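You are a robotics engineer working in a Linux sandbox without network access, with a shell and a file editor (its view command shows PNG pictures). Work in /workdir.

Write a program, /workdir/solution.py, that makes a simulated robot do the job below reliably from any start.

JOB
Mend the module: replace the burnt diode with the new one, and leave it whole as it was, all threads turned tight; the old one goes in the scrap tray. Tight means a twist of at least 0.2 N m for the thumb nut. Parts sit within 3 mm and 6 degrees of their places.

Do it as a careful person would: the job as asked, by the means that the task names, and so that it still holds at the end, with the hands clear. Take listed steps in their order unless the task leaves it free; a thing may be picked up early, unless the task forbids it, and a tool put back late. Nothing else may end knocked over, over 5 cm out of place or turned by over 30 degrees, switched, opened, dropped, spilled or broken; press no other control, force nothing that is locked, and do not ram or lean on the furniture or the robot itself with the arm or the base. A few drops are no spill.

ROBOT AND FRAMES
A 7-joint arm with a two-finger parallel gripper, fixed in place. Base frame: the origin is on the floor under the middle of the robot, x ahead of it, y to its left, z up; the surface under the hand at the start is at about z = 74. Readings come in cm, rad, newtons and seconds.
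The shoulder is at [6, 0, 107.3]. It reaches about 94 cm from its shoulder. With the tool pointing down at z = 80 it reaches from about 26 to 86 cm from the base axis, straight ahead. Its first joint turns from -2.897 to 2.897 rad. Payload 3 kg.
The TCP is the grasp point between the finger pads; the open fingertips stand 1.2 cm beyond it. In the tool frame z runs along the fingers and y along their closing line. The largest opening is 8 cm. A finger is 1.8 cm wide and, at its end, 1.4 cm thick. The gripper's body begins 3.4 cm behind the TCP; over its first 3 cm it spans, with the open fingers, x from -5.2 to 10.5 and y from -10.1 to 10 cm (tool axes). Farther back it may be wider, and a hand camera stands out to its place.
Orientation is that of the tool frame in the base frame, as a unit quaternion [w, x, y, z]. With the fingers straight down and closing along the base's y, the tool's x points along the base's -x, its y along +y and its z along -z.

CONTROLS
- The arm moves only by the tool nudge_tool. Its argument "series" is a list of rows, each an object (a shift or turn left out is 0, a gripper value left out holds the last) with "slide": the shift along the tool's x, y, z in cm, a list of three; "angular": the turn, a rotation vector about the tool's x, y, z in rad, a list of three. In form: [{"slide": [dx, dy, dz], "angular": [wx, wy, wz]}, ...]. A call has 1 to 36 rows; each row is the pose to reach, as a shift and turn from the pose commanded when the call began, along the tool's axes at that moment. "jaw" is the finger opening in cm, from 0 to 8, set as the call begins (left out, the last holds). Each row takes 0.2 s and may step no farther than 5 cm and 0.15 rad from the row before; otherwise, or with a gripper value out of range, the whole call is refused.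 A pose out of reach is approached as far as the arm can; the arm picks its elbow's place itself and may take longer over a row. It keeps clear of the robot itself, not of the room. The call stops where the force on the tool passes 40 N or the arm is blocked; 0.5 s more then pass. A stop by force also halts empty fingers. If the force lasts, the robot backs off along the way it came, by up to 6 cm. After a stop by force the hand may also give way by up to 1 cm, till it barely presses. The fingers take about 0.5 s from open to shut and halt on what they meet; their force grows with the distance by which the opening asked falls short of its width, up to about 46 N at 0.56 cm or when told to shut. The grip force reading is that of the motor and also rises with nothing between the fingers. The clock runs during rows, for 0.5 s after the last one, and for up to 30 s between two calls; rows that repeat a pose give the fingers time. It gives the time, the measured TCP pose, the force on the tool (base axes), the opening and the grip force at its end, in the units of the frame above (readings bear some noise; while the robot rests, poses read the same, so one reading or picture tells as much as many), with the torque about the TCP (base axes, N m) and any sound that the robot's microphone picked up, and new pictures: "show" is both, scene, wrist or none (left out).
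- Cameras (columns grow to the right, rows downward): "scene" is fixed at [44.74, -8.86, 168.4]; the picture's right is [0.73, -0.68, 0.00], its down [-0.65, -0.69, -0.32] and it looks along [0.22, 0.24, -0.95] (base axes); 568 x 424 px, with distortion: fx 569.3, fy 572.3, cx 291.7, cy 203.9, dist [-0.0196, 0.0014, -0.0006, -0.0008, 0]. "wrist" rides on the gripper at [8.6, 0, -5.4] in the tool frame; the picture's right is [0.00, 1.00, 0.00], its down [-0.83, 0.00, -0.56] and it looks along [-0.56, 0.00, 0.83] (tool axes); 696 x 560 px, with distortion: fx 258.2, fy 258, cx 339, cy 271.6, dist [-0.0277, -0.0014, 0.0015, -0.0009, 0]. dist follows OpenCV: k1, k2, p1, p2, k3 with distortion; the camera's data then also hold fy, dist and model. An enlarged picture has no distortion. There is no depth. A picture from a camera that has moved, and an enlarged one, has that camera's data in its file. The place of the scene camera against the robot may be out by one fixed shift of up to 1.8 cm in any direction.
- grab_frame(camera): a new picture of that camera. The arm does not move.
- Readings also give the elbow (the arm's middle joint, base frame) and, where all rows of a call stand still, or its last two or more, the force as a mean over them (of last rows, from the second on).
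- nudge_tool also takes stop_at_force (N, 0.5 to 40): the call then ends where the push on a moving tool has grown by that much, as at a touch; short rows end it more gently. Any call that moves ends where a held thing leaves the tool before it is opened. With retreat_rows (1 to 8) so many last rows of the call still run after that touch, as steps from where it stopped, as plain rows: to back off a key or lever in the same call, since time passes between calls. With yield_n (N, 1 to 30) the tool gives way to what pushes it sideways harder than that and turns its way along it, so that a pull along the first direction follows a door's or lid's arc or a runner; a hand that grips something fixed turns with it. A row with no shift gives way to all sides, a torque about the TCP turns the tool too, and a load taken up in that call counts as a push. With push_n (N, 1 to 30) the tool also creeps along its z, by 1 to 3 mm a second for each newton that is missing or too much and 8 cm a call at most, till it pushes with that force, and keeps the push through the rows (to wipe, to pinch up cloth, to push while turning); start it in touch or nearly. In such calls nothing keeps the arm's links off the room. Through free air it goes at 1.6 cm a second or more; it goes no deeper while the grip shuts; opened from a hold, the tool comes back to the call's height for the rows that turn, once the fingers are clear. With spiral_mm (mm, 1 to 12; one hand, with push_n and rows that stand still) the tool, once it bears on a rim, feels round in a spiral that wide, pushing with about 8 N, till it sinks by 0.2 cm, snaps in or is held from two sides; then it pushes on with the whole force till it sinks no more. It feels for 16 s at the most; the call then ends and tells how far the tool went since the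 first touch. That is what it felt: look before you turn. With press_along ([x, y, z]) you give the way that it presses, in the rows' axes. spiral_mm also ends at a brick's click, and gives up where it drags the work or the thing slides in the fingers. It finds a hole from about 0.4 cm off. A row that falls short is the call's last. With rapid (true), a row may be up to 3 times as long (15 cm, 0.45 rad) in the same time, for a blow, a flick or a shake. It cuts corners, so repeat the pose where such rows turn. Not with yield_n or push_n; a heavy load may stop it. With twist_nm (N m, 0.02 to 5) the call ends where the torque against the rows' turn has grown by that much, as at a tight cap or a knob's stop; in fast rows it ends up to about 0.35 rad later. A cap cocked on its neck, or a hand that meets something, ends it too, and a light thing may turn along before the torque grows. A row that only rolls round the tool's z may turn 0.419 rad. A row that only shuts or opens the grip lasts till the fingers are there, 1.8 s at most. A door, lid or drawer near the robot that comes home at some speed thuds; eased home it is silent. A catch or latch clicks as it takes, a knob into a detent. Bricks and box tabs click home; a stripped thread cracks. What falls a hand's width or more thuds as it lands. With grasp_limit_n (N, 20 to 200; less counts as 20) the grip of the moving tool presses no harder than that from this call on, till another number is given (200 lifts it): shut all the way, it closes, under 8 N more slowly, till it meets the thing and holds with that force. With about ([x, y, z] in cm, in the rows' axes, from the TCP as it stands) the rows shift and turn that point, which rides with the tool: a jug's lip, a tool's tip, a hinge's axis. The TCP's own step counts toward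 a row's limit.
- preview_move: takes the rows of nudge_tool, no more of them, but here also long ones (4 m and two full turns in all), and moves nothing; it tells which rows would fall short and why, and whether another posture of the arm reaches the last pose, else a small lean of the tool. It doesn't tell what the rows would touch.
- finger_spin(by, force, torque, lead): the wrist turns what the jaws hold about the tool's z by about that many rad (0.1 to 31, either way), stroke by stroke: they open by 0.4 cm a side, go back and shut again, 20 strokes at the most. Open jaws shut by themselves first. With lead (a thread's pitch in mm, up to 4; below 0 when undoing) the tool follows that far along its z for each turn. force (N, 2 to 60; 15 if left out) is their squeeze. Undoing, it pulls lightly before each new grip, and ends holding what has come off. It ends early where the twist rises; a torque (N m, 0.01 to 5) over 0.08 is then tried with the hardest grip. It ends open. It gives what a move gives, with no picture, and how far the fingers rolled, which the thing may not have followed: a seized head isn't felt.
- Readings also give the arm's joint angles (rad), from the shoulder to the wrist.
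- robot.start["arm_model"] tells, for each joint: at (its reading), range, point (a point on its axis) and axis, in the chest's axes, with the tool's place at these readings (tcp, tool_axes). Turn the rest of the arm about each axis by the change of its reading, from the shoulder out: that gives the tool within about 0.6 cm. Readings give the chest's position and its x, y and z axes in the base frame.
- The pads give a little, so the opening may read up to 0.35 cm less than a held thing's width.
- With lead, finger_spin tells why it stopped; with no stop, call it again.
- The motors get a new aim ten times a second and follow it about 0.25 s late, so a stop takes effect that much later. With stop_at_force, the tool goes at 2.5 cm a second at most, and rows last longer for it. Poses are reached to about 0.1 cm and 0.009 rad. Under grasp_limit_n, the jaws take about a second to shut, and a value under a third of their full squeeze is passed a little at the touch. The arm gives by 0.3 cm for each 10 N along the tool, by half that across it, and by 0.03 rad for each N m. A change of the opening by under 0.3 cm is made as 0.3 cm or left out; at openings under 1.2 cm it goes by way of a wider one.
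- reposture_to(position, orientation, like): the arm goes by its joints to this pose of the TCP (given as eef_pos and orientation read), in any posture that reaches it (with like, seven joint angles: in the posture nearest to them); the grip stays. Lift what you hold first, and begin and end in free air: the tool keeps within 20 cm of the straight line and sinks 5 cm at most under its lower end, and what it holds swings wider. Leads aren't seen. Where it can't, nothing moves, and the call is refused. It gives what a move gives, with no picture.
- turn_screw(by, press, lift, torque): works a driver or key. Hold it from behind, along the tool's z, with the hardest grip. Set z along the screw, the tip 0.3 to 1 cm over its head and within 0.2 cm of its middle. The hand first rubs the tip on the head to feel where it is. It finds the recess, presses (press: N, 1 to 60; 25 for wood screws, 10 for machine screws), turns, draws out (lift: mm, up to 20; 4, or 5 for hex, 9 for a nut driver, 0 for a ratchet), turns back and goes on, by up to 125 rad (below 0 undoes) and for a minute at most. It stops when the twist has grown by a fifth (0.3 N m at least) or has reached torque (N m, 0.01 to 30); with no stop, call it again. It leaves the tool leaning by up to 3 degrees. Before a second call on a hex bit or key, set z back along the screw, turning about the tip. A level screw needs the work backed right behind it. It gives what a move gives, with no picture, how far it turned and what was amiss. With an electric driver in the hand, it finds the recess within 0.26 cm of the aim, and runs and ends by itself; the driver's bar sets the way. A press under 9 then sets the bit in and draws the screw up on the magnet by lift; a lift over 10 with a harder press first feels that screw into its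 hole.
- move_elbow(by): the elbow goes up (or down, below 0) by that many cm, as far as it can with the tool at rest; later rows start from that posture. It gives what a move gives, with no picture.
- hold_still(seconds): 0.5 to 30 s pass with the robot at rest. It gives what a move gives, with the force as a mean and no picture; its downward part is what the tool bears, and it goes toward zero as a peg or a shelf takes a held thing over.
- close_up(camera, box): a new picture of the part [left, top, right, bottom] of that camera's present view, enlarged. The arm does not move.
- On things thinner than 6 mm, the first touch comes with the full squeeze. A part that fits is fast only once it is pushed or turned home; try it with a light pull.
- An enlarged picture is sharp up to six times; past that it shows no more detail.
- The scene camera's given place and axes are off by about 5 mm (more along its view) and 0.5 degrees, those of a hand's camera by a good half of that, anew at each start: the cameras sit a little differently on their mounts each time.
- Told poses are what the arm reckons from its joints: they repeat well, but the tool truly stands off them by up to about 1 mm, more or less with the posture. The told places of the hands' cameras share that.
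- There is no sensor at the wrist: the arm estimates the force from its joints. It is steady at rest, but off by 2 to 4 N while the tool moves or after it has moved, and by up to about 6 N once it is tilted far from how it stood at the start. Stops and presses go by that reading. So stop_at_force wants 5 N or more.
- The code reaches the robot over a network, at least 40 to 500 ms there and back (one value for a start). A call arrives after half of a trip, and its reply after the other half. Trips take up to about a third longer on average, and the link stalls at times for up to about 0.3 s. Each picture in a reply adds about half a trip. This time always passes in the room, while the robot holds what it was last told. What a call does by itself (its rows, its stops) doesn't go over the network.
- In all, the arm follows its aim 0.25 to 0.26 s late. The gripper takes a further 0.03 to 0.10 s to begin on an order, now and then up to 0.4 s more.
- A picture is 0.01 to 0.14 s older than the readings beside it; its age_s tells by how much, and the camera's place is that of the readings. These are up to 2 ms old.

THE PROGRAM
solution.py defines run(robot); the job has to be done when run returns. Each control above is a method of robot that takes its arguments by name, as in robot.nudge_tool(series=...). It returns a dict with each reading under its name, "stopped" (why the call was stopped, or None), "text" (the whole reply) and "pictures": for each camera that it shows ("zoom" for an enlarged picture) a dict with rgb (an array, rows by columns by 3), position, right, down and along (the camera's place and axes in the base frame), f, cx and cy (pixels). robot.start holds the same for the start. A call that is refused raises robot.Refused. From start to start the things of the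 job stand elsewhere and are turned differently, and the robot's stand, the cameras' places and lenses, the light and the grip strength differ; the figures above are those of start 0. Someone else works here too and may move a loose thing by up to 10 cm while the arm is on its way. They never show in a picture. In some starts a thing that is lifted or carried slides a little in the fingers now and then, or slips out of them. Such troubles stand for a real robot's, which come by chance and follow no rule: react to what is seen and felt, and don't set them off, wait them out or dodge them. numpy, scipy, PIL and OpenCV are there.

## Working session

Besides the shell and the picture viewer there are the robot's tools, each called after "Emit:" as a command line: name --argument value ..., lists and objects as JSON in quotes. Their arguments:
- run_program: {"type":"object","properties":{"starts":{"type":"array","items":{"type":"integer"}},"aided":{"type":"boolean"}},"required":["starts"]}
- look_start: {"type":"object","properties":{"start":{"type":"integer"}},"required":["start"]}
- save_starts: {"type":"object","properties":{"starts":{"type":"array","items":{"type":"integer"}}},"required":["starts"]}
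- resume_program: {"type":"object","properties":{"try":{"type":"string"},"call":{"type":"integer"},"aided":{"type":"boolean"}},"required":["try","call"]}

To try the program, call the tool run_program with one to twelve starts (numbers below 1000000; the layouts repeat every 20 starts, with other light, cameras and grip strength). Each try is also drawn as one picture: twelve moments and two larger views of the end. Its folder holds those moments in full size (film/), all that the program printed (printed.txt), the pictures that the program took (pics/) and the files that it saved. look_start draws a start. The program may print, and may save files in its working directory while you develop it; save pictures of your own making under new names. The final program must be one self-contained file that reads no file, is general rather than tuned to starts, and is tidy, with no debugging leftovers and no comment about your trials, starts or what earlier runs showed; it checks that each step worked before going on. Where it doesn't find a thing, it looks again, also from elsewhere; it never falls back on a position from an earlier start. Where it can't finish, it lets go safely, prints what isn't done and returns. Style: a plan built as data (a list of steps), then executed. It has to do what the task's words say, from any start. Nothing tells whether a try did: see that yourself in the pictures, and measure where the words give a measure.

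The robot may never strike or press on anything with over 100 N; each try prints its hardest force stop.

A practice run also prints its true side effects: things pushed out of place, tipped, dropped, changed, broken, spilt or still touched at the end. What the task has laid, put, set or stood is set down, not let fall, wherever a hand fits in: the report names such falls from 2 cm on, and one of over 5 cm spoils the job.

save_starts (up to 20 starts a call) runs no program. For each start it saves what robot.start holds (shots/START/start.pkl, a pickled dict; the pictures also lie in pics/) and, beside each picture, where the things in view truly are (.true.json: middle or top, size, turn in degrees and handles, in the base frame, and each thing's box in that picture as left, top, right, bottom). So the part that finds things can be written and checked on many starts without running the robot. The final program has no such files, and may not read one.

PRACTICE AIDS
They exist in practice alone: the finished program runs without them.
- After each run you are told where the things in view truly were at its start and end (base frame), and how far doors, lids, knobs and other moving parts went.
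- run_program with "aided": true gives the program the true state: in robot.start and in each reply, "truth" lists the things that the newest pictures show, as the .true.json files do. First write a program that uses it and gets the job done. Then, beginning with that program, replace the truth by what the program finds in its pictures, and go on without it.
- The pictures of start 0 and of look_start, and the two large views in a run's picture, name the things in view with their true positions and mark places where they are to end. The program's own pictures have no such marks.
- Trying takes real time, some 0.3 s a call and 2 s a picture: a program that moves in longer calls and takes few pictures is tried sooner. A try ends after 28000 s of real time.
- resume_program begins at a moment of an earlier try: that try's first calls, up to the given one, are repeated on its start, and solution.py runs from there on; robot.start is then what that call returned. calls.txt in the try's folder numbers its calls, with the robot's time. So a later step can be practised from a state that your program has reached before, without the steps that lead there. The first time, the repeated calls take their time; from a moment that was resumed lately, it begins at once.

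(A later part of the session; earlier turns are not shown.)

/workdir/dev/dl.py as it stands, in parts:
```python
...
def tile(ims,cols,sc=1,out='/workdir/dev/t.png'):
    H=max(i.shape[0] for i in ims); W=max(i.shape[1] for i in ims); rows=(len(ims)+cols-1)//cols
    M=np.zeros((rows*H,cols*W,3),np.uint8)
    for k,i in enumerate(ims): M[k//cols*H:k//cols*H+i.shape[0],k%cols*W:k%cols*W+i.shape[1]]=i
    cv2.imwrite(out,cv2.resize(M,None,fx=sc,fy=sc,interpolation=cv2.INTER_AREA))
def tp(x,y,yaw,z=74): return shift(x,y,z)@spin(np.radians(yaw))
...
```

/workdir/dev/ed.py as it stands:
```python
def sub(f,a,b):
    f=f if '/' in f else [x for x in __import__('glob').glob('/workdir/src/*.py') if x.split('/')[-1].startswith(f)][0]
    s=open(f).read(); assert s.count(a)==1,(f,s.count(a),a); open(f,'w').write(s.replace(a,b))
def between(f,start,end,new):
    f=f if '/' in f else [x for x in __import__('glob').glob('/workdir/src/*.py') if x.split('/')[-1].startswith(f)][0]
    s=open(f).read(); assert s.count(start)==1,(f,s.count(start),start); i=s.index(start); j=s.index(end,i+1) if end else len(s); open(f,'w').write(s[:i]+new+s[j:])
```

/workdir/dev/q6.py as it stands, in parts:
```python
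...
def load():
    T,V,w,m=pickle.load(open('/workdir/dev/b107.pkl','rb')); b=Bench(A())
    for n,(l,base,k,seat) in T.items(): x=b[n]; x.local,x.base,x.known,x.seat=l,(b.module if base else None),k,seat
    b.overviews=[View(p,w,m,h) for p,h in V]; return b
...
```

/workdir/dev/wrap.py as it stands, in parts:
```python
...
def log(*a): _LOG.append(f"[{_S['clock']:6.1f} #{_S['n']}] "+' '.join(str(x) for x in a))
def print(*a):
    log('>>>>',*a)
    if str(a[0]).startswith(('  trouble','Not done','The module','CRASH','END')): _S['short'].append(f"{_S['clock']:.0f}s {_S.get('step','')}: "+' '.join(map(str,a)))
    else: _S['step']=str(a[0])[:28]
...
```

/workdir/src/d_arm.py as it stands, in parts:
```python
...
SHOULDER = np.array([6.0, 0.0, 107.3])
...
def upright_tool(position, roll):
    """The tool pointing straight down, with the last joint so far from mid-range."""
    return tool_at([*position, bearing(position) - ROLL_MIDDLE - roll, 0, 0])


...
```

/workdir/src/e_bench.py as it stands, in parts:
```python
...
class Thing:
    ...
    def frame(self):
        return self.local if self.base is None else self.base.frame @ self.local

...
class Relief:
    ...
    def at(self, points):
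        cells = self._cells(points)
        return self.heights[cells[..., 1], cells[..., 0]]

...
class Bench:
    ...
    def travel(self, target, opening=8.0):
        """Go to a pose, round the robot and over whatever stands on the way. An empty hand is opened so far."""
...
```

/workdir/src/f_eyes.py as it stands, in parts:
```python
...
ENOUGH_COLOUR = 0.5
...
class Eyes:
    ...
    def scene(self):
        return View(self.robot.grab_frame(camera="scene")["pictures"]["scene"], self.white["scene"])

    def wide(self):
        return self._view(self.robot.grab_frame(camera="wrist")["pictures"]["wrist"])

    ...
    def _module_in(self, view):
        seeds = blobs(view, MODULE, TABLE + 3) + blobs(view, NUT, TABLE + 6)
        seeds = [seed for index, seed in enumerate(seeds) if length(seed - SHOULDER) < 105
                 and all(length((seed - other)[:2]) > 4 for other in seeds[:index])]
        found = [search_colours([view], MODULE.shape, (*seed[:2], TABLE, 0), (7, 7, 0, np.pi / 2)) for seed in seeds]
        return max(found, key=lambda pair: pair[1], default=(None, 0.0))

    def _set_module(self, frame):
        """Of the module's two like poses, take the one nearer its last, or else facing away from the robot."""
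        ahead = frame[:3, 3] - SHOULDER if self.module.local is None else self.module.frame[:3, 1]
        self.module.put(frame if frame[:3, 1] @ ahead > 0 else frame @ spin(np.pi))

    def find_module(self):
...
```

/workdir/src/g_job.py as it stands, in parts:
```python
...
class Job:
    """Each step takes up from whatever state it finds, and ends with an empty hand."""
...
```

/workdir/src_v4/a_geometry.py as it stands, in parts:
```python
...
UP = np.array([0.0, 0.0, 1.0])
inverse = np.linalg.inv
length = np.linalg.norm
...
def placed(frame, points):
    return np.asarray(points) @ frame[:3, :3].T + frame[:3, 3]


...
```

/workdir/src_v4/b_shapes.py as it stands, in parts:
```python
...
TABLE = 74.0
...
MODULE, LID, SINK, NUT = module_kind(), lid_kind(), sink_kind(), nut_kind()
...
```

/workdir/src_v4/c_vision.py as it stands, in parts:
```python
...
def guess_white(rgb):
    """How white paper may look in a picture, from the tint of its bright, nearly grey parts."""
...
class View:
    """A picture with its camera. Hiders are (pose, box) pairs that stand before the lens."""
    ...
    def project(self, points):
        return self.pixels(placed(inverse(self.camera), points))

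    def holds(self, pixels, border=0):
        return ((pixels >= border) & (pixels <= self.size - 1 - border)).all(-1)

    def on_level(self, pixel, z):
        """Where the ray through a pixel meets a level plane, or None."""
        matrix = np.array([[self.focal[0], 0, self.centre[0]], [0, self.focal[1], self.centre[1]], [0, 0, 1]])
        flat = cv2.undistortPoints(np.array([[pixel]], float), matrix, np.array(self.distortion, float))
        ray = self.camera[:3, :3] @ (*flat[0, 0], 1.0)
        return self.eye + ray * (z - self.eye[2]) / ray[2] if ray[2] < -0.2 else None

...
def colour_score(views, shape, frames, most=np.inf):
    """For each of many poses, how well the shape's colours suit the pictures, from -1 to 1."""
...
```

```bash
cd /workdir; head -30 runs/023_start118/log.txt | cut -c1-260; python - <<'EOF'
import pickle
c=pickle.load(open('/workdir/runs/023_start118/calls.pkl','rb'))
print(c[0][2]['text'][:700])
for n,k,r in c[1:6]:
    if n=='nudge_tool': print(r['text'][:900]); print([x for x in k['series']][::3]); break
EOF
```

```text
[   0.0 #0] >>>> survey the table
[   0.0 #2]    colours _module_in<find_module<survey [3] 0.47 [ 33.07  43.07  74.     0.     0.   -49.53]
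[   3.8 #3]      nudge_ _send<follow<travel 14 {'jaw': 8.0} [ 47.55  -4.26 105.74] F [-2.7, 6.1, 0.6] w 7.38 0.1 q7 0.175 stopped in row 8: the force on the tool passed its limit at 53 N (the readings are from after the stop); the c MISS [ 4.85 17.66 -0.26]
[   3.8 #3] >>>>   trouble: the arm was held up on its way
[   6.1 #4]      nudge_ _send<set_jaw<let_go 2 {'jaw': 8} [ 47.54  -4.13 105.73] F [-0.1, 7.8, 0.5] w 7.91 0.1 q7 0.183
[   8.5 #5]      nudge_ _send<follow<move 8 {} [ 47.62  -4.37 109.72] F [-1.6, 1.3, 0.4] w 8.01 0.1 q7 0.18
[  13.8 #8]      nudge_ _send<follow<travel 15 {'jaw': 8.0} [ 33.39 -34.69 106.12] F [-1.4, 1.6, 1.9] w 8.01 0.1 q7 0.166 MISS [ 0.11 -0.1   0.12]
[  18.5 #11]      nudge_ _send<follow<travel 26 {'jaw': 8.0} [ 46.2  -12.2  106.12] F [-1.7, -2.1, 0.9] w 8.01 0.0 q7 0.087 stopped in row 12: the force on the tool passed its limit at 40 N (the readings are from after the stop); the  MISS [  6.46 -39.12   0.1
[  18.5 #11] >>>>   trouble: the arm was held up on its way
[  19.8 #12]      nudge_ _send<set_jaw<let_go 2 {'jaw': 8} [ 46.19 -12.25 106.15] F [-1.7, -2.0, 1.0] w 8.01 0.0 q7 0.087
[  22.2 #13]      nudge_ _send<follow<move 8 {} [ 46.2  -12.27 110.07] F [-0.4, 0.8, 0.0] w 8.01 0.1 q7 0.089
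[  27.5 #16]      nudge_ _send<follow<travel 15 {'jaw': 8.0} [ 25.98 -40.28 106.09] F [-0.8, 0.6, 3.2] w 8.01 0.5 q7 0.18
[  30.9 #19]      nudge_ _send<follow<travel 26 {'jaw': 8.0} [ 30.11 -34.29 106.11] F [-0.7, 0.6, 0.6] w 8.01 0.1 q7 0.199 stopped in row 5: the force on the tool passed its limit at 40 N (the readings are from after the stop); the c MISS [-14.03 -53.15   0.11
[  30.9 #19] >>>>   trouble: the arm was held up on its way
[  32.1 #20]      nudge_ _send<set_jaw<let_go 2 {'jaw': 8} [ 30.09 -34.32 106.11] F [-0.8, 0.5, 0.7] w 8.01 0.0 q7 0.201
[  34.6 #21]      nudge_ _send<follow<move 8 {} [ 30.07 -34.32 110.1 ] F [-0.9, 0.9, 0.6] w 8.01 0.0 q7 0.204
[  40.0 #24]      nudge_ _send<follow<travel 16 {'jaw': 8.0} [ -4.29 -47.81 105.96] F [-0.5, 0.0, 0.5] w 8.01 0.1 q7 0.197
[  43.8 #27]      nudge_ _send<follow<travel 25 {'jaw': 8.0} [  9.21 -41.71 106.03] F [-3.6, 1.3, 1.1] w 7.46 0.1 q7 0.286 stopped in row 8: the force on the tool passed its limit at 59 N (the readings are from after the stop); the c MISS [-37.19 -29.41   0.03
[  43.8 #27] >>>>   trouble: the arm was held up on its way
[  45.7 #28]      nudge_ _send<set_jaw<let_go 2 {'jaw': 8} [  9.07 -41.71 106.06] F [-5.5, 3.0, 2.2] w 7.91 0.1 q7 0.274
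[  48.2 #29]      nudge_ _send<follow<move 8 {} [  9.39 -41.84 109.96] F [-1.1, -0.3, 0.0] w 7.98 0.0 q7 0.284 MISS [ 0.16 -0.14 -0.08]
[  53.0 #32]      nudge_ _send<follow<travel 13 {'jaw': 8.0} [-19.79 -43.66 105.94] F [-1.3, 0.0, 1.3] w 7.98 0.1 q7 0.216 MISS [ 0.19 -0.01 -0.06]
[  58.3 #35]      nudge_ _send<follow<travel 22 {'jaw': 8.0} [  9.02 -41.93 106.02] F [-6.3, -1.0, 2.7] w 7.35 0.0 q7 0.279 stopped in row 13: the force on the tool passed its limit at 55 N (the readings are from after the stop); the  MISS [-24.77  -7.83   0.0
[  58.3 #35] >>>>   trouble: the arm was held up on its way
[  59.7 #36]      nudge_ _send<set_jaw<let_go 2 {'jaw': 8} [  8.83 -41.84 106.04] F [-5.2, 0.9, 1.3] w 7.94 0.1 q7 0.274 MISS [-0.19  0.09  0.02]
[  62.2 #37]      nudge_ _send<follow<move 8 {} [  9.04 -41.87 110.02] F [-1.5, 0.0, -0.4] w 8.01 0.1 q7 0.278
[  67.0 #40]      nudge_ _send<follow<travel 13 {'jaw': 8.0} [-19.97 -43.54 105.99] F [-0.6, -1.2, 0.2] w 8.01 0.1 q7 0.209
[  71.8 #43]      nudge_ _send<follow<travel 22 {'jaw': 8.0} [  9.21 -41.73 106.11] F [-1.0, -0.4, -0.2] w 7.49 0.0 q7 0.271 stopped in row 13: the force on the tool passed its limit at 63 N (the readings are from after the stop); the  MISS [-24.29  -7.35   0.
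[  71.8 #43] >>>>   trouble: the arm was held up on its way
[  73.9 #44]      nudge_ _send<set_jaw<let_go 2 {'jaw': 8} [  9.07 -41.71 106.13] F [-8.8, -0.2, 1.4] w 7.91 0.0 q7 0.262
clock: 0.0
eef_pos: [47.55, 9.54, 105.39]
orientation: [0.0, -0.001, 1.0, -0.001]
wrist_force: [0.0, 0.0, 0.0]
wrist_torque: [0.0, 0.0, 0.0]
grip_width: 8.01
finger_force: 0.0
joint angles: [0.192, -0.346, 0.033, 2.485, 0.012, 1.004, 0.215]
elbow: [3.01, -0.31, 139.8]
chest position: [-0.0, 0.0, 107.3]
chest axes: [[1.0, 0.0004, 0.0], [-0.0004, 1.0, 0.0], [0.0, 0.0, 1.0]]
clock: 3.8
eef_pos: [47.55, -4.26, 105.74]
orientation: [-0.004, 0.126, 0.992, 0.01]
wrist_force: [-2.7, 6.1, 0.6]
wrist_torque: [-0.06, -0.06, -0.23]
grip_width: 7.38
finger_force: 0.1
joint angles: [0.023, -0.377, -0.126, 2.499, -0.03, 1.023, 0.175]
elbow: [2.01, -1.12, 139.7]
joints allow a turn about the tool's z of: [2.094, -4.538]
chest position: [-0.01, 0.01, 107.3]
chest axes: [[1.0, -0.0001, 0.0001], [0.0001, 1.0, -0.0002], [-0.0001, 0.0002, 1.0]]
stops so far: 1, the hardest at 53 N
stopped in row 8: the force on the tool passed its limit at 53 N (the readings are from after the stop); the commanded pose is now the measured one
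[{'slide': [0.12443291087625852, -0.972457888129556, -0.015437922790013658], 'angular': [-5.6992800406233316e-05, 3.9407345176823724e-07, 0.015828664317486335]}, {'slide': [-0.42537211880045334, -8.77193334055523, -0.14799991992252615], 'angular': [-0.0005417746913326642, 4.0366184331266836e-05, 0.15073982158922644]}, {'slide': [0.35552110884001564, -17.54433800439991, -0.2981503852890057], 'angular': [-0.0010843552015077666, 0.00016468344118300522, 0.3034409157349175]}, {'slide': [2.9481521298155258, -25.961073333174923, -0.44900856585005045], 'angular': [-0.00161420756496804, 0.00037297222937029896, 0.4561419634811366]}, {'slide': [4.911703142610627, -31.454132425645533, -0.5470831317424256], 'angular': [-0.0019488649592234676, 0.0005535048962332452, 0.5554537611921552]}]
```

View /workdir/runs/023_start118/film.png

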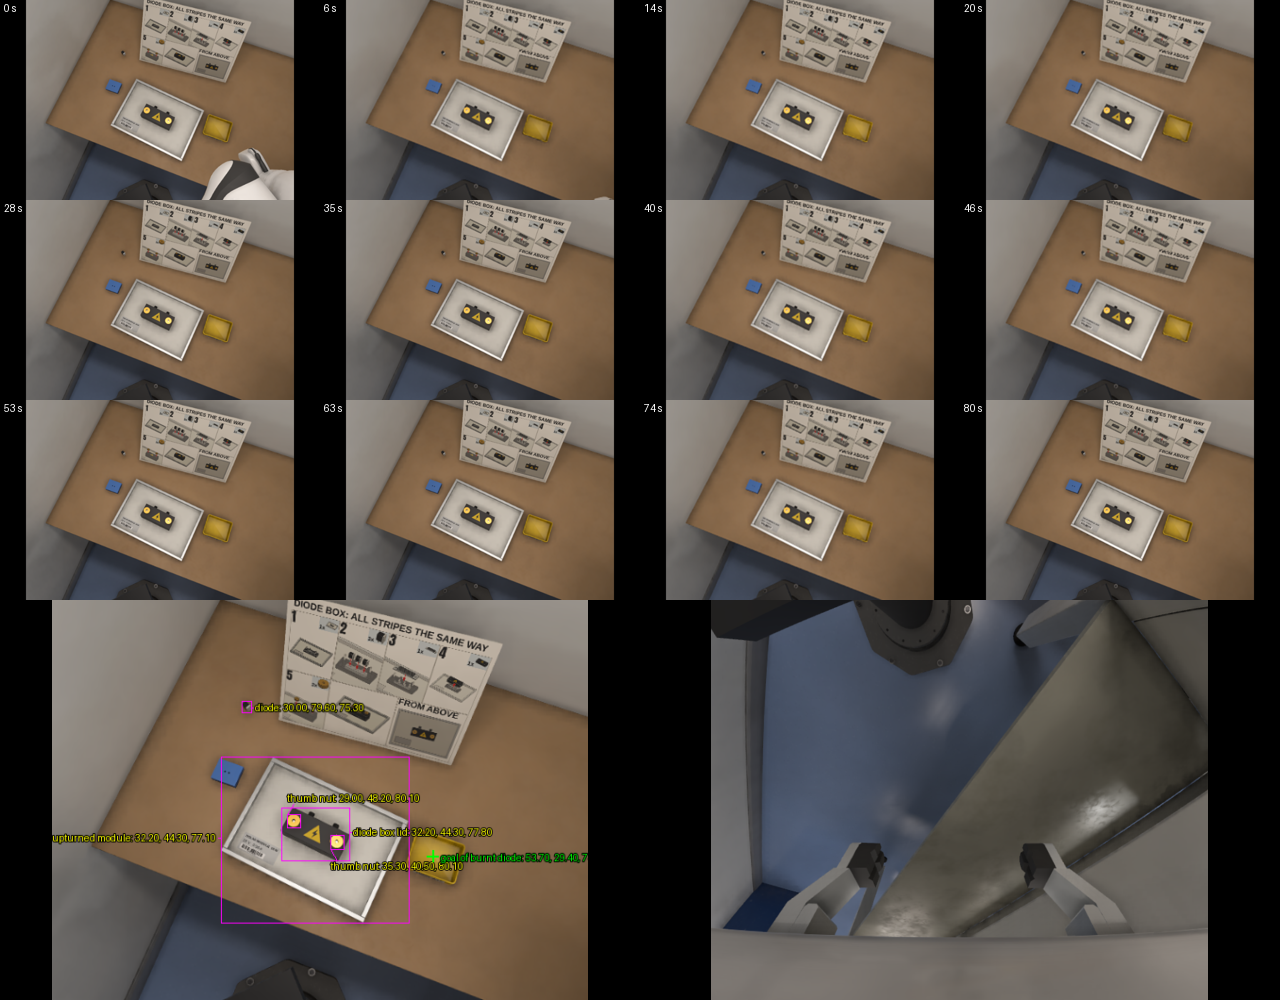

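```bash
cd /workdir; cat dev/pv.py; ls runs/023_start118/pics | head -40 | tr '\n' ' '; python dev/pv.py 023_start118 3 0.6 2 3 5 7 9 13
```

```text
"""pv.py run cols scale n n n : tile the numbered pictures of a run"""
import sys; sys.path.insert(0,'/workdir/dev')
from dl import *
def pics(run): return sorted(glob.glob(f'/workdir/runs/{run}/pics/*.png'))
if __name__=='__main__':
    ims=[]
    for a in sys.argv[4:]:
        run,n=(a.split(':') if ':' in a else (sys.argv[1],a)); f=pics(run)[int(n)]; im=cv2.imread(f); im=(255*(im/255)**0.75).astype(np.uint8)
        cv2.putText(im,f'{run[4:]}:{n}',(5,25),0,0.8,(0,0,255),2); ims.append(im)
    tile(ims,int(sys.argv[2]),float(sys.argv[3]))
000_scene.json 000_scene.png 000_wrist.json 000_wrist.png 001_scene.json 001_scene.png 002_wrist.json 002_wrist.png 007_scene.json 007_scene.png 008_wrist.json 008_wrist.png 011_scene.json 011_scene.png 012_wrist.json 012_wrist.png 017_scene.json 017_scene.png 018_wrist.json 018_wrist.png 020_scene.json 020_scene.png 021_wrist.json 021_wrist.png 026_scene.json 026_scene.png 027_wrist.json 027_wrist.png 030_scene.json 030_scene.png 031_wrist.json 031_wrist.png 036_scene.json 036_scene.png 037_wrist.json 037_wrist.png 039_scene.json 039_scene.png 040_wrist.json 040_wrist.png 
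```

View /workdir/dev/t.png

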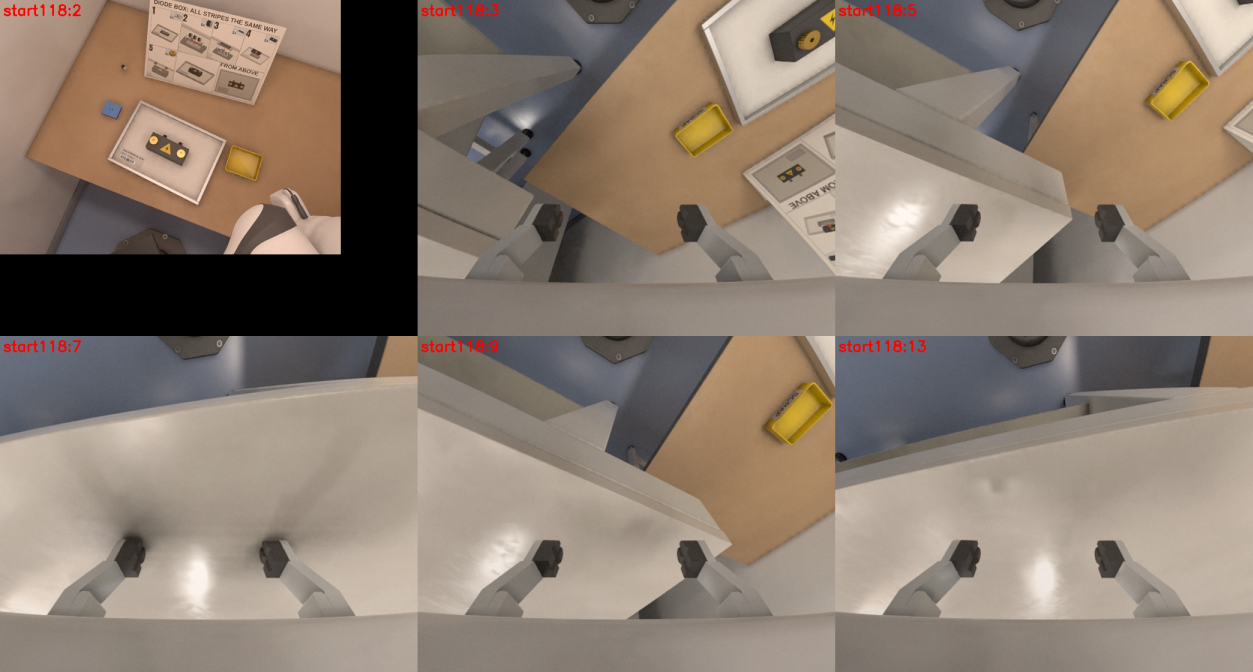

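Emit:
save_starts --starts '[1000,1001,1002,1003,1004,1005,1006,1007,1008,1009,1010,1011,1012,1013,1014,1015,1016,1017,1018,1019]'

```text
shots/1000: start.pkl, pics/000_scene.true.json, pics/000_wrist.true.json
shots/1001: start.pkl, pics/000_scene.true.json, pics/000_wrist.true.json
shots/1002: start.pkl, pics/000_scene.true.json, pics/000_wrist.true.json
shots/1003: start.pkl, pics/000_scene.true.json, pics/000_wrist.true.json
shots/1004: start.pkl, pics/000_scene.true.json, pics/000_wrist.true.json
shots/1005: start.pkl, pics/000_scene.true.json, pics/000_wrist.true.json
shots/1006: start.pkl, pics/000_scene.true.json, pics/000_wrist.true.json
shots/1007: start.pkl, pics/000_scene.true.json, pics/000_wrist.true.json
shots/1008: start.pkl, pics/000_scene.true.json, pics/000_wrist.true.json
shots/1009: start.pkl, pics/000_scene.true.json, pics/000_wrist.true.json
shots/1010: start.pkl, pics/000_scene.true.json, pics/000_wrist.true.json
shots/1011: start.pkl, pics/000_scene.true.json, pics/000_wrist.true.json
shots/1012: start.pkl, pics/000_scene.true.json, pics/000_wrist.true.json
shots/1013: start.pkl, pics/000_scene.true.json, pics/000_wrist.true.json
shots/1014: start.pkl, pics/000_scene.true.json, pics/000_wrist.true.json
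shots/1015: start.pkl, pics/000_scene.true.json, pics/000_wrist.true.json
shots/1016: start.pkl, pics/000_scene.true.json, pics/000_wrist.true.json
shots/1017: start.pkl, pics/000_scene.true.json, pics/000_wrist.true.json
shots/1018: start.pkl, pics/000_scene.true.json, pics/000_wrist.true.json
shots/1019: start.pkl, pics/000_scene.true.json, pics/000_wrist.true.json
```

```bash
cd /workdir; ls shots | tr '\n' ' '; cat dev/dl.py | head -40
```

```text
0 1 10 1000 1001 1002 1003 1004 1005 1006 1007 1008 1009 1010 1011 1012 1013 1014 1015 1016 1017 1018 1019 11 12 13 14 15 16 17 18 19 2 3 4 5 6 7 8 9 import sys, glob, json, pickle, os, time
import numpy as np, cv2
np.set_printoptions(precision=3, suppress=True, linewidth=200)
def source(upto='z'):
    return ''.join(open(f).read() for f in sorted(glob.glob('/workdir/src/*.py')) if os.path.basename(f)[0]<=upto)
exec(compile(source(),'src','exec'),globals())
def pic(path):
    path=path[:-4] if path.endswith('.png') else path
    d=json.load(open(path+'.json')); d['rgb']=cv2.imread(path+'.png')[...,::-1].copy(); return d
def overlay(view,items,hiders=(),k=1):
    im=np.clip(255*(view.rgb/255)**0.7,0,255).astype(np.uint8)[...,::-1].copy()
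    if k!=1: im=cv2.resize(im,None,fx=k,fy=k,interpolation=cv2.INTER_CUBIC)
    for shape,T in items:
        s=EdgeScan(view,shape,inverse(view.camera)@T,0.1,hiders)
        if not len(s.points): continue
        m,w=s.nearest(np.zeros(len(s.points)),0.025)
        for p,ww in zip(s.start,w):
            cv2.circle(im,tuple(np.rint(((p+.5)*k-.5)*8).astype(int).tolist()),9,(0,255,0) if ww>0.12 else (0,0,255),-1,cv2.LINE_AA,3)
    return im
def tile(ims,cols,sc=1,out='/workdir/dev/t.png'):
    H=max(i.shape[0] for i in ims); W=max(i.shape[1] for i in ims); rows=(len(ims)+cols-1)//cols
    M=np.zeros((rows*H,cols*W,3),np.uint8)
    for k,i in enumerate(ims): M[k//cols*H:k//cols*H+i.shape[0],k%cols*W:k%cols*W+i.shape[1]]=i
    cv2.imwrite(out,cv2.resize(M,None,fx=sc,fy=sc,interpolation=cv2.INTER_AREA))
def tp(x,y,yaw,z=74): return shift(x,y,z)@spin(np.radians(yaw))
def fit_dims(make,p0,obs,rounds=(0.15,0.08,0.04,0.025,0.025),hiders=()):
    """obs: list of (view, pose); make(**p)->Shape"""
    keys=list(p0); p=np.array([p0[k] for k in keys],float)
    mk=lambda p: make(**dict(zip(keys,p)))
    for w in rounds:
      for it in range(2):
        sh=mk(p); A=np.eye(len(p))*1.0; b=np.zeros(len(p)); fs=[]
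        ds=[]
        for k in range(len(p)):
            e=np.eye(len(p))[k]*1e-5; ds.append((mk(p+e).points-sh.points)/1e-5)
        for v,T in obs:
            L=inverse(v.camera)@T; s=EdgeScan(v,sh,L,4*w,hiders)
            if not len(s.points): continue
            idx=[np.flatnonzero((sh.points==q).all(1))[0] for q in s.points]
            m,wt=s.nearest(np.zeros(len(idx)),w); fs.append((wt>.12).mean())
```

Emit:
save_starts --starts '[1020,1021,1022,1023,1024,1025,1026,1027,1028,1029,1030,1031,1032,1033,1034,1035,1036,1037,1038,1039]'

```text
shots/1020: start.pkl, pics/000_scene.true.json, pics/000_wrist.true.json
shots/1021: start.pkl, pics/000_scene.true.json, pics/000_wrist.true.json
shots/1022: start.pkl, pics/000_scene.true.json, pics/000_wrist.true.json
shots/1023: start.pkl, pics/000_scene.true.json, pics/000_wrist.true.json
shots/1024: start.pkl, pics/000_scene.true.json, pics/000_wrist.true.json
shots/1025: start.pkl, pics/000_scene.true.json, pics/000_wrist.true.json
shots/1026: start.pkl, pics/000_scene.true.json, pics/000_wrist.true.json
shots/1027: start.pkl, pics/000_scene.true.json, pics/000_wrist.true.json
shots/1028: start.pkl, pics/000_scene.true.json, pics/000_wrist.true.json
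shots/1029: start.pkl, pics/000_scene.true.json, pics/000_wrist.true.json
shots/1030: start.pkl, pics/000_scene.true.json, pics/000_wrist.true.json
shots/1031: start.pkl, pics/000_scene.true.json, pics/000_wrist.true.json
shots/1032: start.pkl, pics/000_scene.true.json, pics/000_wrist.true.json
shots/1033: start.pkl, pics/000_scene.true.json, pics/000_wrist.true.json
shots/1034: start.pkl, pics/000_scene.true.json, pics/000_wrist.true.json
shots/1035: start.pkl, pics/000_scene.true.json, pics/000_wrist.true.json
shots/1036: start.pkl, pics/000_scene.true.json, pics/000_wrist.true.json
shots/1037: start.pkl, pics/000_scene.true.json, pics/000_wrist.true.json
shots/1038: start.pkl, pics/000_scene.true.json, pics/000_wrist.true.json
shots/1039: start.pkl, pics/000_scene.true.json, pics/000_wrist.true.json
```

Emit:
save_starts --starts '[1040,1041,1042,1043,1044,1045,1046,1047,1048,1049,1050,1051,1052,1053,1054,1055,1056,1057,1058,1059]'

```text
shots/1040: start.pkl, pics/000_scene.true.json, pics/000_wrist.true.json
shots/1041: start.pkl, pics/000_scene.true.json, pics/000_wrist.true.json
shots/1042: start.pkl, pics/000_scene.true.json, pics/000_wrist.true.json
shots/1043: start.pkl, pics/000_scene.true.json, pics/000_wrist.true.json
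shots/1044: start.pkl, pics/000_scene.true.json, pics/000_wrist.true.json
shots/1045: start.pkl, pics/000_scene.true.json, pics/000_wrist.true.json
shots/1046: start.pkl, pics/000_scene.true.json, pics/000_wrist.true.json
shots/1047: start.pkl, pics/000_scene.true.json, pics/000_wrist.true.json
shots/1048: start.pkl, pics/000_scene.true.json, pics/000_wrist.true.json
shots/1049: start.pkl, pics/000_scene.true.json, pics/000_wrist.true.json
shots/1050: start.pkl, pics/000_scene.true.json, pics/000_wrist.true.json
shots/1051: start.pkl, pics/000_scene.true.json, pics/000_wrist.true.json
shots/1052: start.pkl, pics/000_scene.true.json, pics/000_wrist.true.json
shots/1053: start.pkl, pics/000_scene.true.json, pics/000_wrist.true.json
shots/1054: start.pkl, pics/000_scene.true.json, pics/000_wrist.true.json
shots/1055: start.pkl, pics/000_scene.true.json, pics/000_wrist.true.json
shots/1056: start.pkl, pics/000_scene.true.json, pics/000_wrist.true.json
shots/1057: start.pkl, pics/000_scene.true.json, pics/000_wrist.true.json
shots/1058: start.pkl, pics/000_scene.true.json, pics/000_wrist.true.json
shots/1059: start.pkl, pics/000_scene.true.json, pics/000_wrist.true.json
```

Emit:
save_starts --starts '[1060,1061,1062,1063,1064,1065,1066,1067,1068,1069,1070,1071,1072,1073,1074,1075,1076,1077,118,1079]'

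```text
shots/1060: start.pkl, pics/000_scene.true.json, pics/000_wrist.true.json
shots/1061: start.pkl, pics/000_scene.true.json, pics/000_wrist.true.json
shots/1062: start.pkl, pics/000_scene.true.json, pics/000_wrist.true.json
shots/1063: start.pkl, pics/000_scene.true.json, pics/000_wrist.true.json
shots/1064: start.pkl, pics/000_scene.true.json, pics/000_wrist.true.json
shots/1065: start.pkl, pics/000_scene.true.json, pics/000_wrist.true.json
shots/1066: start.pkl, pics/000_scene.true.json, pics/000_wrist.true.json
shots/1067: start.pkl, pics/000_scene.true.json, pics/000_wrist.true.json
shots/1068: start.pkl, pics/000_scene.true.json, pics/000_wrist.true.json
shots/1069: start.pkl, pics/000_scene.true.json, pics/000_wrist.true.json
shots/1070: start.pkl, pics/000_scene.true.json, pics/000_wrist.true.json
shots/1071: start.pkl, pics/000_scene.true.json, pics/000_wrist.true.json
shots/1072: start.pkl, pics/000_scene.true.json, pics/000_wrist.true.json
shots/1073: start.pkl, pics/000_scene.true.json, pics/000_wrist.true.json
shots/1074: start.pkl, pics/000_scene.true.json, pics/000_wrist.true.json
shots/1075: start.pkl, pics/000_scene.true.json, pics/000_wrist.true.json
shots/1076: start.pkl, pics/000_scene.true.json, pics/000_wrist.true.json
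shots/1077: start.pkl, pics/000_scene.true.json, pics/000_wrist.true.json
shots/118: start.pkl, pics/000_scene.true.json, pics/000_wrist.true.json
shots/1079: start.pkl, pics/000_scene.true.json, pics/000_wrist.true.json
```

```bash
cd /workdir; export OMP_NUM_THREADS=1 OPENBLAS_NUM_THREADS=1; cat > dev/w1.py <<'EOF'
from dl import *
def truth(s):
    for cam in ('scene','wrist'):
        for t in json.load(open(f'/workdir/shots/{s}/pics/000_{cam}.true.json'))['things']:
            if t['name']=='upturned module' and 'centre' in t: return tp(*t['centre'][:2],t['yaw'])
class R:
    def __init__(s,d): s.start=d
    def grab_frame(s,camera): return s.start
if __name__=='__main__':
  for s in sorted(map(int,os.listdir('/workdir/shots'))):
    d=pickle.load(open(f'/workdir/shots/{s}/start.pkl','rb')); M=truth(s)
    if M is None: M=truth(s%20)
    j=Job(R(d)); e=j.eyes; out=f'{s:5d}'
    v=e.scene(); aim=v.on_level(v.centre,TABLE)
    out+=f' aim {placed(inverse(M),aim)[:2].round(0)} tool {placed(inverse(M),j.arm.frame[:3,3]).round(0)} sh {placed(inverse(M),SHOULDER)[:2].round(0)}'
    for cam,v in (('scene',v),('wrist',e.wide())):
        f,sc=e._module_in(v); true=colour_score([v],MODULE.shape,M[None])[0]
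        px=v.project(placed(M,MODULE.shape.patches[0][1])); ok=v.holds(px); c,r=np.rint(px[ok]).astype(int).T
        w=np.median(v.picture['rgb'][r,c],0) if ok.sum()>10 else np.ones(3)
        out+=f' | {sc:.2f} {true:5.2f} {"-" if f is None else round(length((f-M)[:2,3]))} '+(f'{(w/e.white[cam]).round(2)}' if cam=='scene' else '')
    print(out)
EOF
cd dev; python w1.py > w1.out; awk 'NR<=20' w1.out; echo; awk -F'|' '{split($2,a," "); if(NR>20 && a[1]<0.6) print}' w1.out
```

```text
    0 aim [-4.  4.] tool [ 25. -21.  25.] sh [  4. -58.] | 0.90  0.81 1 [0.85 0.85 0.86] | 0.85  0.59 3 
    1 aim [  1. -13.] tool [-11. -37.  25.] sh [ 20. -62.] | 0.94  0.91 0 [0.78 0.77 0.76] | 0.59  0.55 1 
    2 aim [ 0. -6.] tool [-12. -38.  25.] sh [ 22. -59.] | 0.85  0.82 0 [1.09 1.09 1.08] | 0.67  0.52 1 
    3 aim [3. 9.] tool [ 28. -11.  27.] sh [  7. -54.] | 0.82  0.68 2 [0.88 0.88 0.87] | 0.57  0.46 1 
    4 aim [13.  3.] tool [-19. -37.  34.] sh [ 20. -63.] | 0.91  0.80 2 [0.92 0.93 0.93] | 0.89  0.80 2 
    5 aim [ 9. -2.] tool [-25. -36.  31.] sh [  5. -66.] | 0.93  0.87 1 [0.8  0.81 0.82] | 0.72  0.56 2 
    6 aim [1. 3.] tool [-16. -46.  30.] sh [ 17. -66.] | 0.91  0.89 1 [0.91 0.91 0.91] | 0.65  0.54 1 
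    7 aim [1. 6.] tool [-11. -24.  27.] sh [ 21. -54.] | 0.80  0.76 1 [0.93 0.92 0.93] | 0.84  0.74 2 
    8 aim [10.  6.] tool [ 6. -1. 34.] sh [ 23. -50.] | 0.71  0.61 1 [0.98 0.98 0.97] | 0.79  0.75 1 
    9 aim [-2. -1.] tool [ 18. -16.  30.] sh [  4. -59.] | 0.92  0.88 0 [0.95 0.96 0.95] | 0.87  0.85 1 
   10 aim [-3. -2.] tool [-23. -29.  27.] sh [ 16. -63.] | 0.86  0.74 2 [1.09 1.08 1.06] | 0.69  0.50 2 
   11 aim [-0. -6.] tool [ -2. -23.  27.] sh [ 29. -50.] | 0.82  0.71 2 [1.04 1.04 1.03] | 0.94  0.83 1 
   12 aim [6. 4.] tool [ 13. -25.  33.] sh [ 26. -56.] | 0.87  0.79 2 [0.85 0.85 0.85] | 0.93  0.92 0 
   13 aim [ 1. -1.] tool [13. -5. 26.] sh [ 17. -55.] | 0.64  0.57 1 [0.8  0.8  0.79] | 0.79  0.75 1 
   14 aim [ 8. -1.] tool [ 30. -21.  31.] sh [ 28. -65.] | 0.91  0.82 1 [0.9  0.92 0.93] | 0.65  0.61 2 
   15 aim [-8.  5.] tool [ 37. -13.  29.] sh [ 24. -60.] | 0.94  0.83 1 [0.84 0.84 0.85] | 0.47  0.45 2 
   16 aim [-12.  10.] tool [-11. -24.  28.] sh [  9. -66.] | 0.96  0.76 3 [0.87 0.87 0.87] | 0.90  0.69 1 
   17 aim [ 0. -1.] tool [ 33. -25.  26.] sh [ 23. -67.] | 0.81  0.70 2 [1.11 1.11 1.11] | 0.51  0.44 1 
   18 aim [-1.  6.] tool [-16. -18.  32.] sh [ 18. -48.] | 0.87  0.64 2 [1.   1.   0.98] | 0.95  0.91 2 
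   19 aim [-6.  3.] tool [ 22. -22.  32.] sh [ 30. -66.] | 0.92  0.83 1 [0.81 0.82 0.82] | 0.85  0.83 0 

  118 aim [-2. 10.] tool [ 37. -10.  31.] sh [ 18. -48.] | -0.25 -0.49 52 [0.91 0.8  0.63] | 0.46  0.38 2 
 1002 aim [-14.   2.] tool [ 32. -27.  31.] sh [ 22. -59.] | 0.39  0.20 4 [0.93 0.93 0.91] | 0.66  0.53 0 
 1068 aim [11.  7.] tool [ 6. -1. 33.] sh [ 23. -50.] | 0.38  0.27 2 [0.88 0.88 0.88] | 0.81  0.75 1 
```

```bash
cd /workdir/dev; export OMP_NUM_THREADS=1 OPENBLAS_NUM_THREADS=1; cat > w2.py <<'EOF'
from w1 import *
rows=[]
for s in sorted(map(int,os.listdir('/workdir/shots'))):
    d=pickle.load(open(f'/workdir/shots/{s}/start.pkl','rb')); M=truth(s)
    if M is None: M=truth(s%20)
    for cam in('scene','wrist'):
        v=View(d['pictures'][cam]); px=v.project(placed(M,MODULE.shape.patches[0][1])); ok=v.holds(px); c,r=np.rint(px[ok]).astype(int).T
        if ok.sum()<30: continue
        w=np.percentile(v.picture['rgb'][r,c],65,0); g=guess_white(v.picture['rgb'])
        rows.append((s,cam=='wrist',w[1],np.log(w[0]/w[2]),np.log(w[1]**2/w[0]/w[2]),np.log(g[0]/g[2]),np.log(g[1]**2/g[0]/g[2])))
r=np.array(rows)
for k in (0,1):
    q=r[r[:,1]==k]; print(np.percentile(q[:,2:5],[0,2,10,50,90,98,100],0)); 
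    e=np.abs(q[:,3]-q[:,5]); print(q[np.argsort(-e)[:5]])
a=np.array([[float(x) for x in l.split('aim [')[1].split(']')[0].split()] for l in open('w1.out')]); print(np.percentile(length(a,axis=1),[50,90,100]),a.min(0),a.max(0))
a=np.array([[float(x) for x in l.split('tool [')[1].split(']')[0].split()] for l in open('w1.out')]); print(a.min(0),a.max(0))
ims=[pickle.load(open(f'/workdir/shots/{s}/start.pkl','rb'))['pictures']['scene']['rgb'][...,::-1] for s in (118,1002,1068,1018)]
tile(ims,2,0.9)
EOF
python w2.py
```

```text
[[136.25   -0.175  -0.047]
 [149.9    -0.087  -0.024]
 [159.     -0.032   0.001]
 [185.25    0.067   0.038]
 [214.025   0.138   0.07 ]
 [224.065   0.22    0.098]
 [233.      0.379   0.105]]
[[ 118.       0.     157.       0.379   -0.047   -0.001   -0.171]
 [1028.       0.     164.      -0.175    0.054   -0.136    0.055]
 [1027.       0.     178.       0.092    0.048    0.058    0.03 ]
 [   5.       0.     159.       0.084    0.059    0.114    0.06 ]
 [1061.       0.     191.25     0.086    0.024    0.056    0.013]]
[[135.     -0.098  -0.006]
 [138.96   -0.062  -0.004]
 [165.725  -0.024   0.004]
 [192.575   0.06    0.034]
 [221.025   0.129   0.068]
 [237.34    0.148   0.084]
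 [255.      0.192   0.092]]
[[1037.       1.     174.       0.084    0.059   -0.001    0.031]
 [1039.       1.     182.       0.079    0.011    0.001   -0.001]
 [1077.       1.     178.       0.059    0.045   -0.017    0.01 ]
 [1066.       1.     167.       0.038    0.047   -0.035    0.025]
 [1044.       1.     185.       0.05     0.039   -0.018    0.017]]
[ 7.211 13.038 16.031] [-15. -16.] [13. 14.]
[-36. -49.  24.] [43. -1. 35.]
```

View /workdir/dev/t.png

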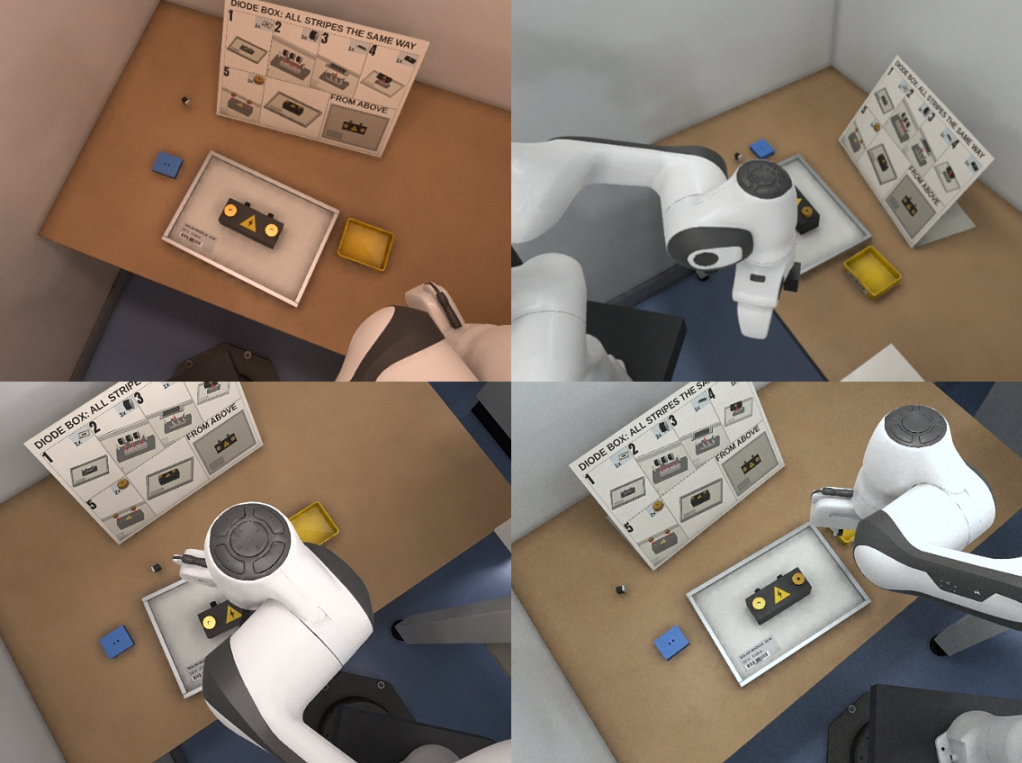

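```bash
cd /workdir/dev; export OMP_NUM_THREADS=1 OPENBLAS_NUM_THREADS=1; cat > w3.py <<'EOF'
from w1 import *
D=[]
for s in sorted(map(int,os.listdir('/workdir/shots'))):
    d=pickle.load(open(f'/workdir/shots/{s}/start.pkl','rb')); M=truth(s)
    if M is None: M=truth(s%20)
    for cam in('scene','wrist'):
        v=View(d['pictures'][cam]); px=v.project(placed(M,MODULE.shape.patches[0][1])); ok=v.holds(px); c,r=np.rint(px[ok]).astype(int).T
        if ok.sum()<30: continue
        D.append((s,cam,v.picture['rgb'],np.percentile(v.picture['rgb'][r,c],65,0)))
def gw(rgb,p):
    pixels = cv2.blur(rgb.astype(np.float32), (5, 5))[::4, ::4].reshape(-1, 3) + 1
    paleness = np.where(pixels.max(1) < 250, pixels.min(1), 0)
    pale = pixels[paleness >= np.percentile(paleness, p)]
    return 190.0 * np.median(pale / pale[:, 1:2], axis=0)
f=lambda w: np.array([np.log(w[0]/w[2]),np.log(w[1]**2/w[0]/w[2])])
for name,g in [('old',guess_white)]+[(p,lambda x,p=p:gw(x,p)) for p in (80,90,95)]:
    for cam in('scene','wrist'):
        e=np.array([np.abs(f(g(rgb))-f(w)) for s,c,rgb,w in D if c==cam]); print(name,cam,np.percentile(e,[50,90,100],0).T.ravel())
EOF
python w3.py
```

```text
old scene [0.009 0.022 0.379 0.006 0.017 0.124]
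old wrist [0.017 0.059 0.086 0.013 0.024 0.036]
80 scene [0.009 0.025 0.036 0.007 0.018 0.032]
80 wrist [0.012 0.038 0.078 0.01  0.023 0.037]
90 scene [0.006 0.029 0.044 0.007 0.025 0.044]
90 wrist [0.008 0.032 0.04  0.006 0.019 0.035]
95 scene [0.011 0.038 0.058 0.008 0.03  0.049]
95 wrist [0.007 0.029 0.065 0.005 0.015 0.03 ]
```

```bash
cd /workdir/dev; export OMP_NUM_THREADS=1 OPENBLAS_NUM_THREADS=1 PYTHONPATH=/workdir/dev; cat > /tmp/ed2.py <<'EOF'
from ed import *
between('c_', 'def guess_white(rgb):', 'class View:', '''def guess_white(rgb):
    """How white paper may look in a picture, from the tint of its palest parts."""
    pixels = cv2.blur(rgb.astype(np.float32), (5, 5))[::4, ::4].reshape(-1, 3) + 1
    paleness = np.where(pixels.max(1) < 250, pixels.min(1), 0)
    palest = pixels[paleness >= np.percentile(paleness, 90)]
    return 190.0 * np.median(palest / palest[:, 1:2], axis=0)


''')
between('f_', '    def find_module(self):', '            self._set_module(frame)\n            self.bench.travel', '''    def find_module(self):
        """Look from here, then from high over the place that the scene camera is aimed at."""
        overhead = View(self.robot.start["pictures"]["scene"])
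        vantage = 0.8 * overhead.on_level(overhead.centre, TABLE) * (1, 1, 0) + (TABLE + 32) * UP
        for roll in (None, 0.8, -0.8, -2.3, 2.3):
            if roll is not None:
                self.bench.travel(upright_tool(vantage, roll))
            frame, score = max(map(self._module_in, (self.scene(), self.wide())), key=lambda pair: pair[1])
            if score < ENOUGH_COLOUR:
                continue
''')
EOF
python /tmp/ed2.py; python w1.py > w1.out; awk -F'|' '{split($2,a," "); if(a[1]<0.62) print}' w1.out; echo; awk -F'|' '{split($3,a," "); if(a[3]>5) print $3}' w1.out | sort -r | head -5;  awk -F'|' '{split($2,a," "); if(a[3]>4) print $2}' w1.out | sort -r | head -5
```

```text
Traceback (most recent call last):
  File "/workdir/dev/w1.py", line 1, in <module>
    from dl import *
  File "/workdir/dev/dl.py", line 2, in <module>
    import numpy as np, cv2
ModuleNotFoundError: No module named 'cv2'
```

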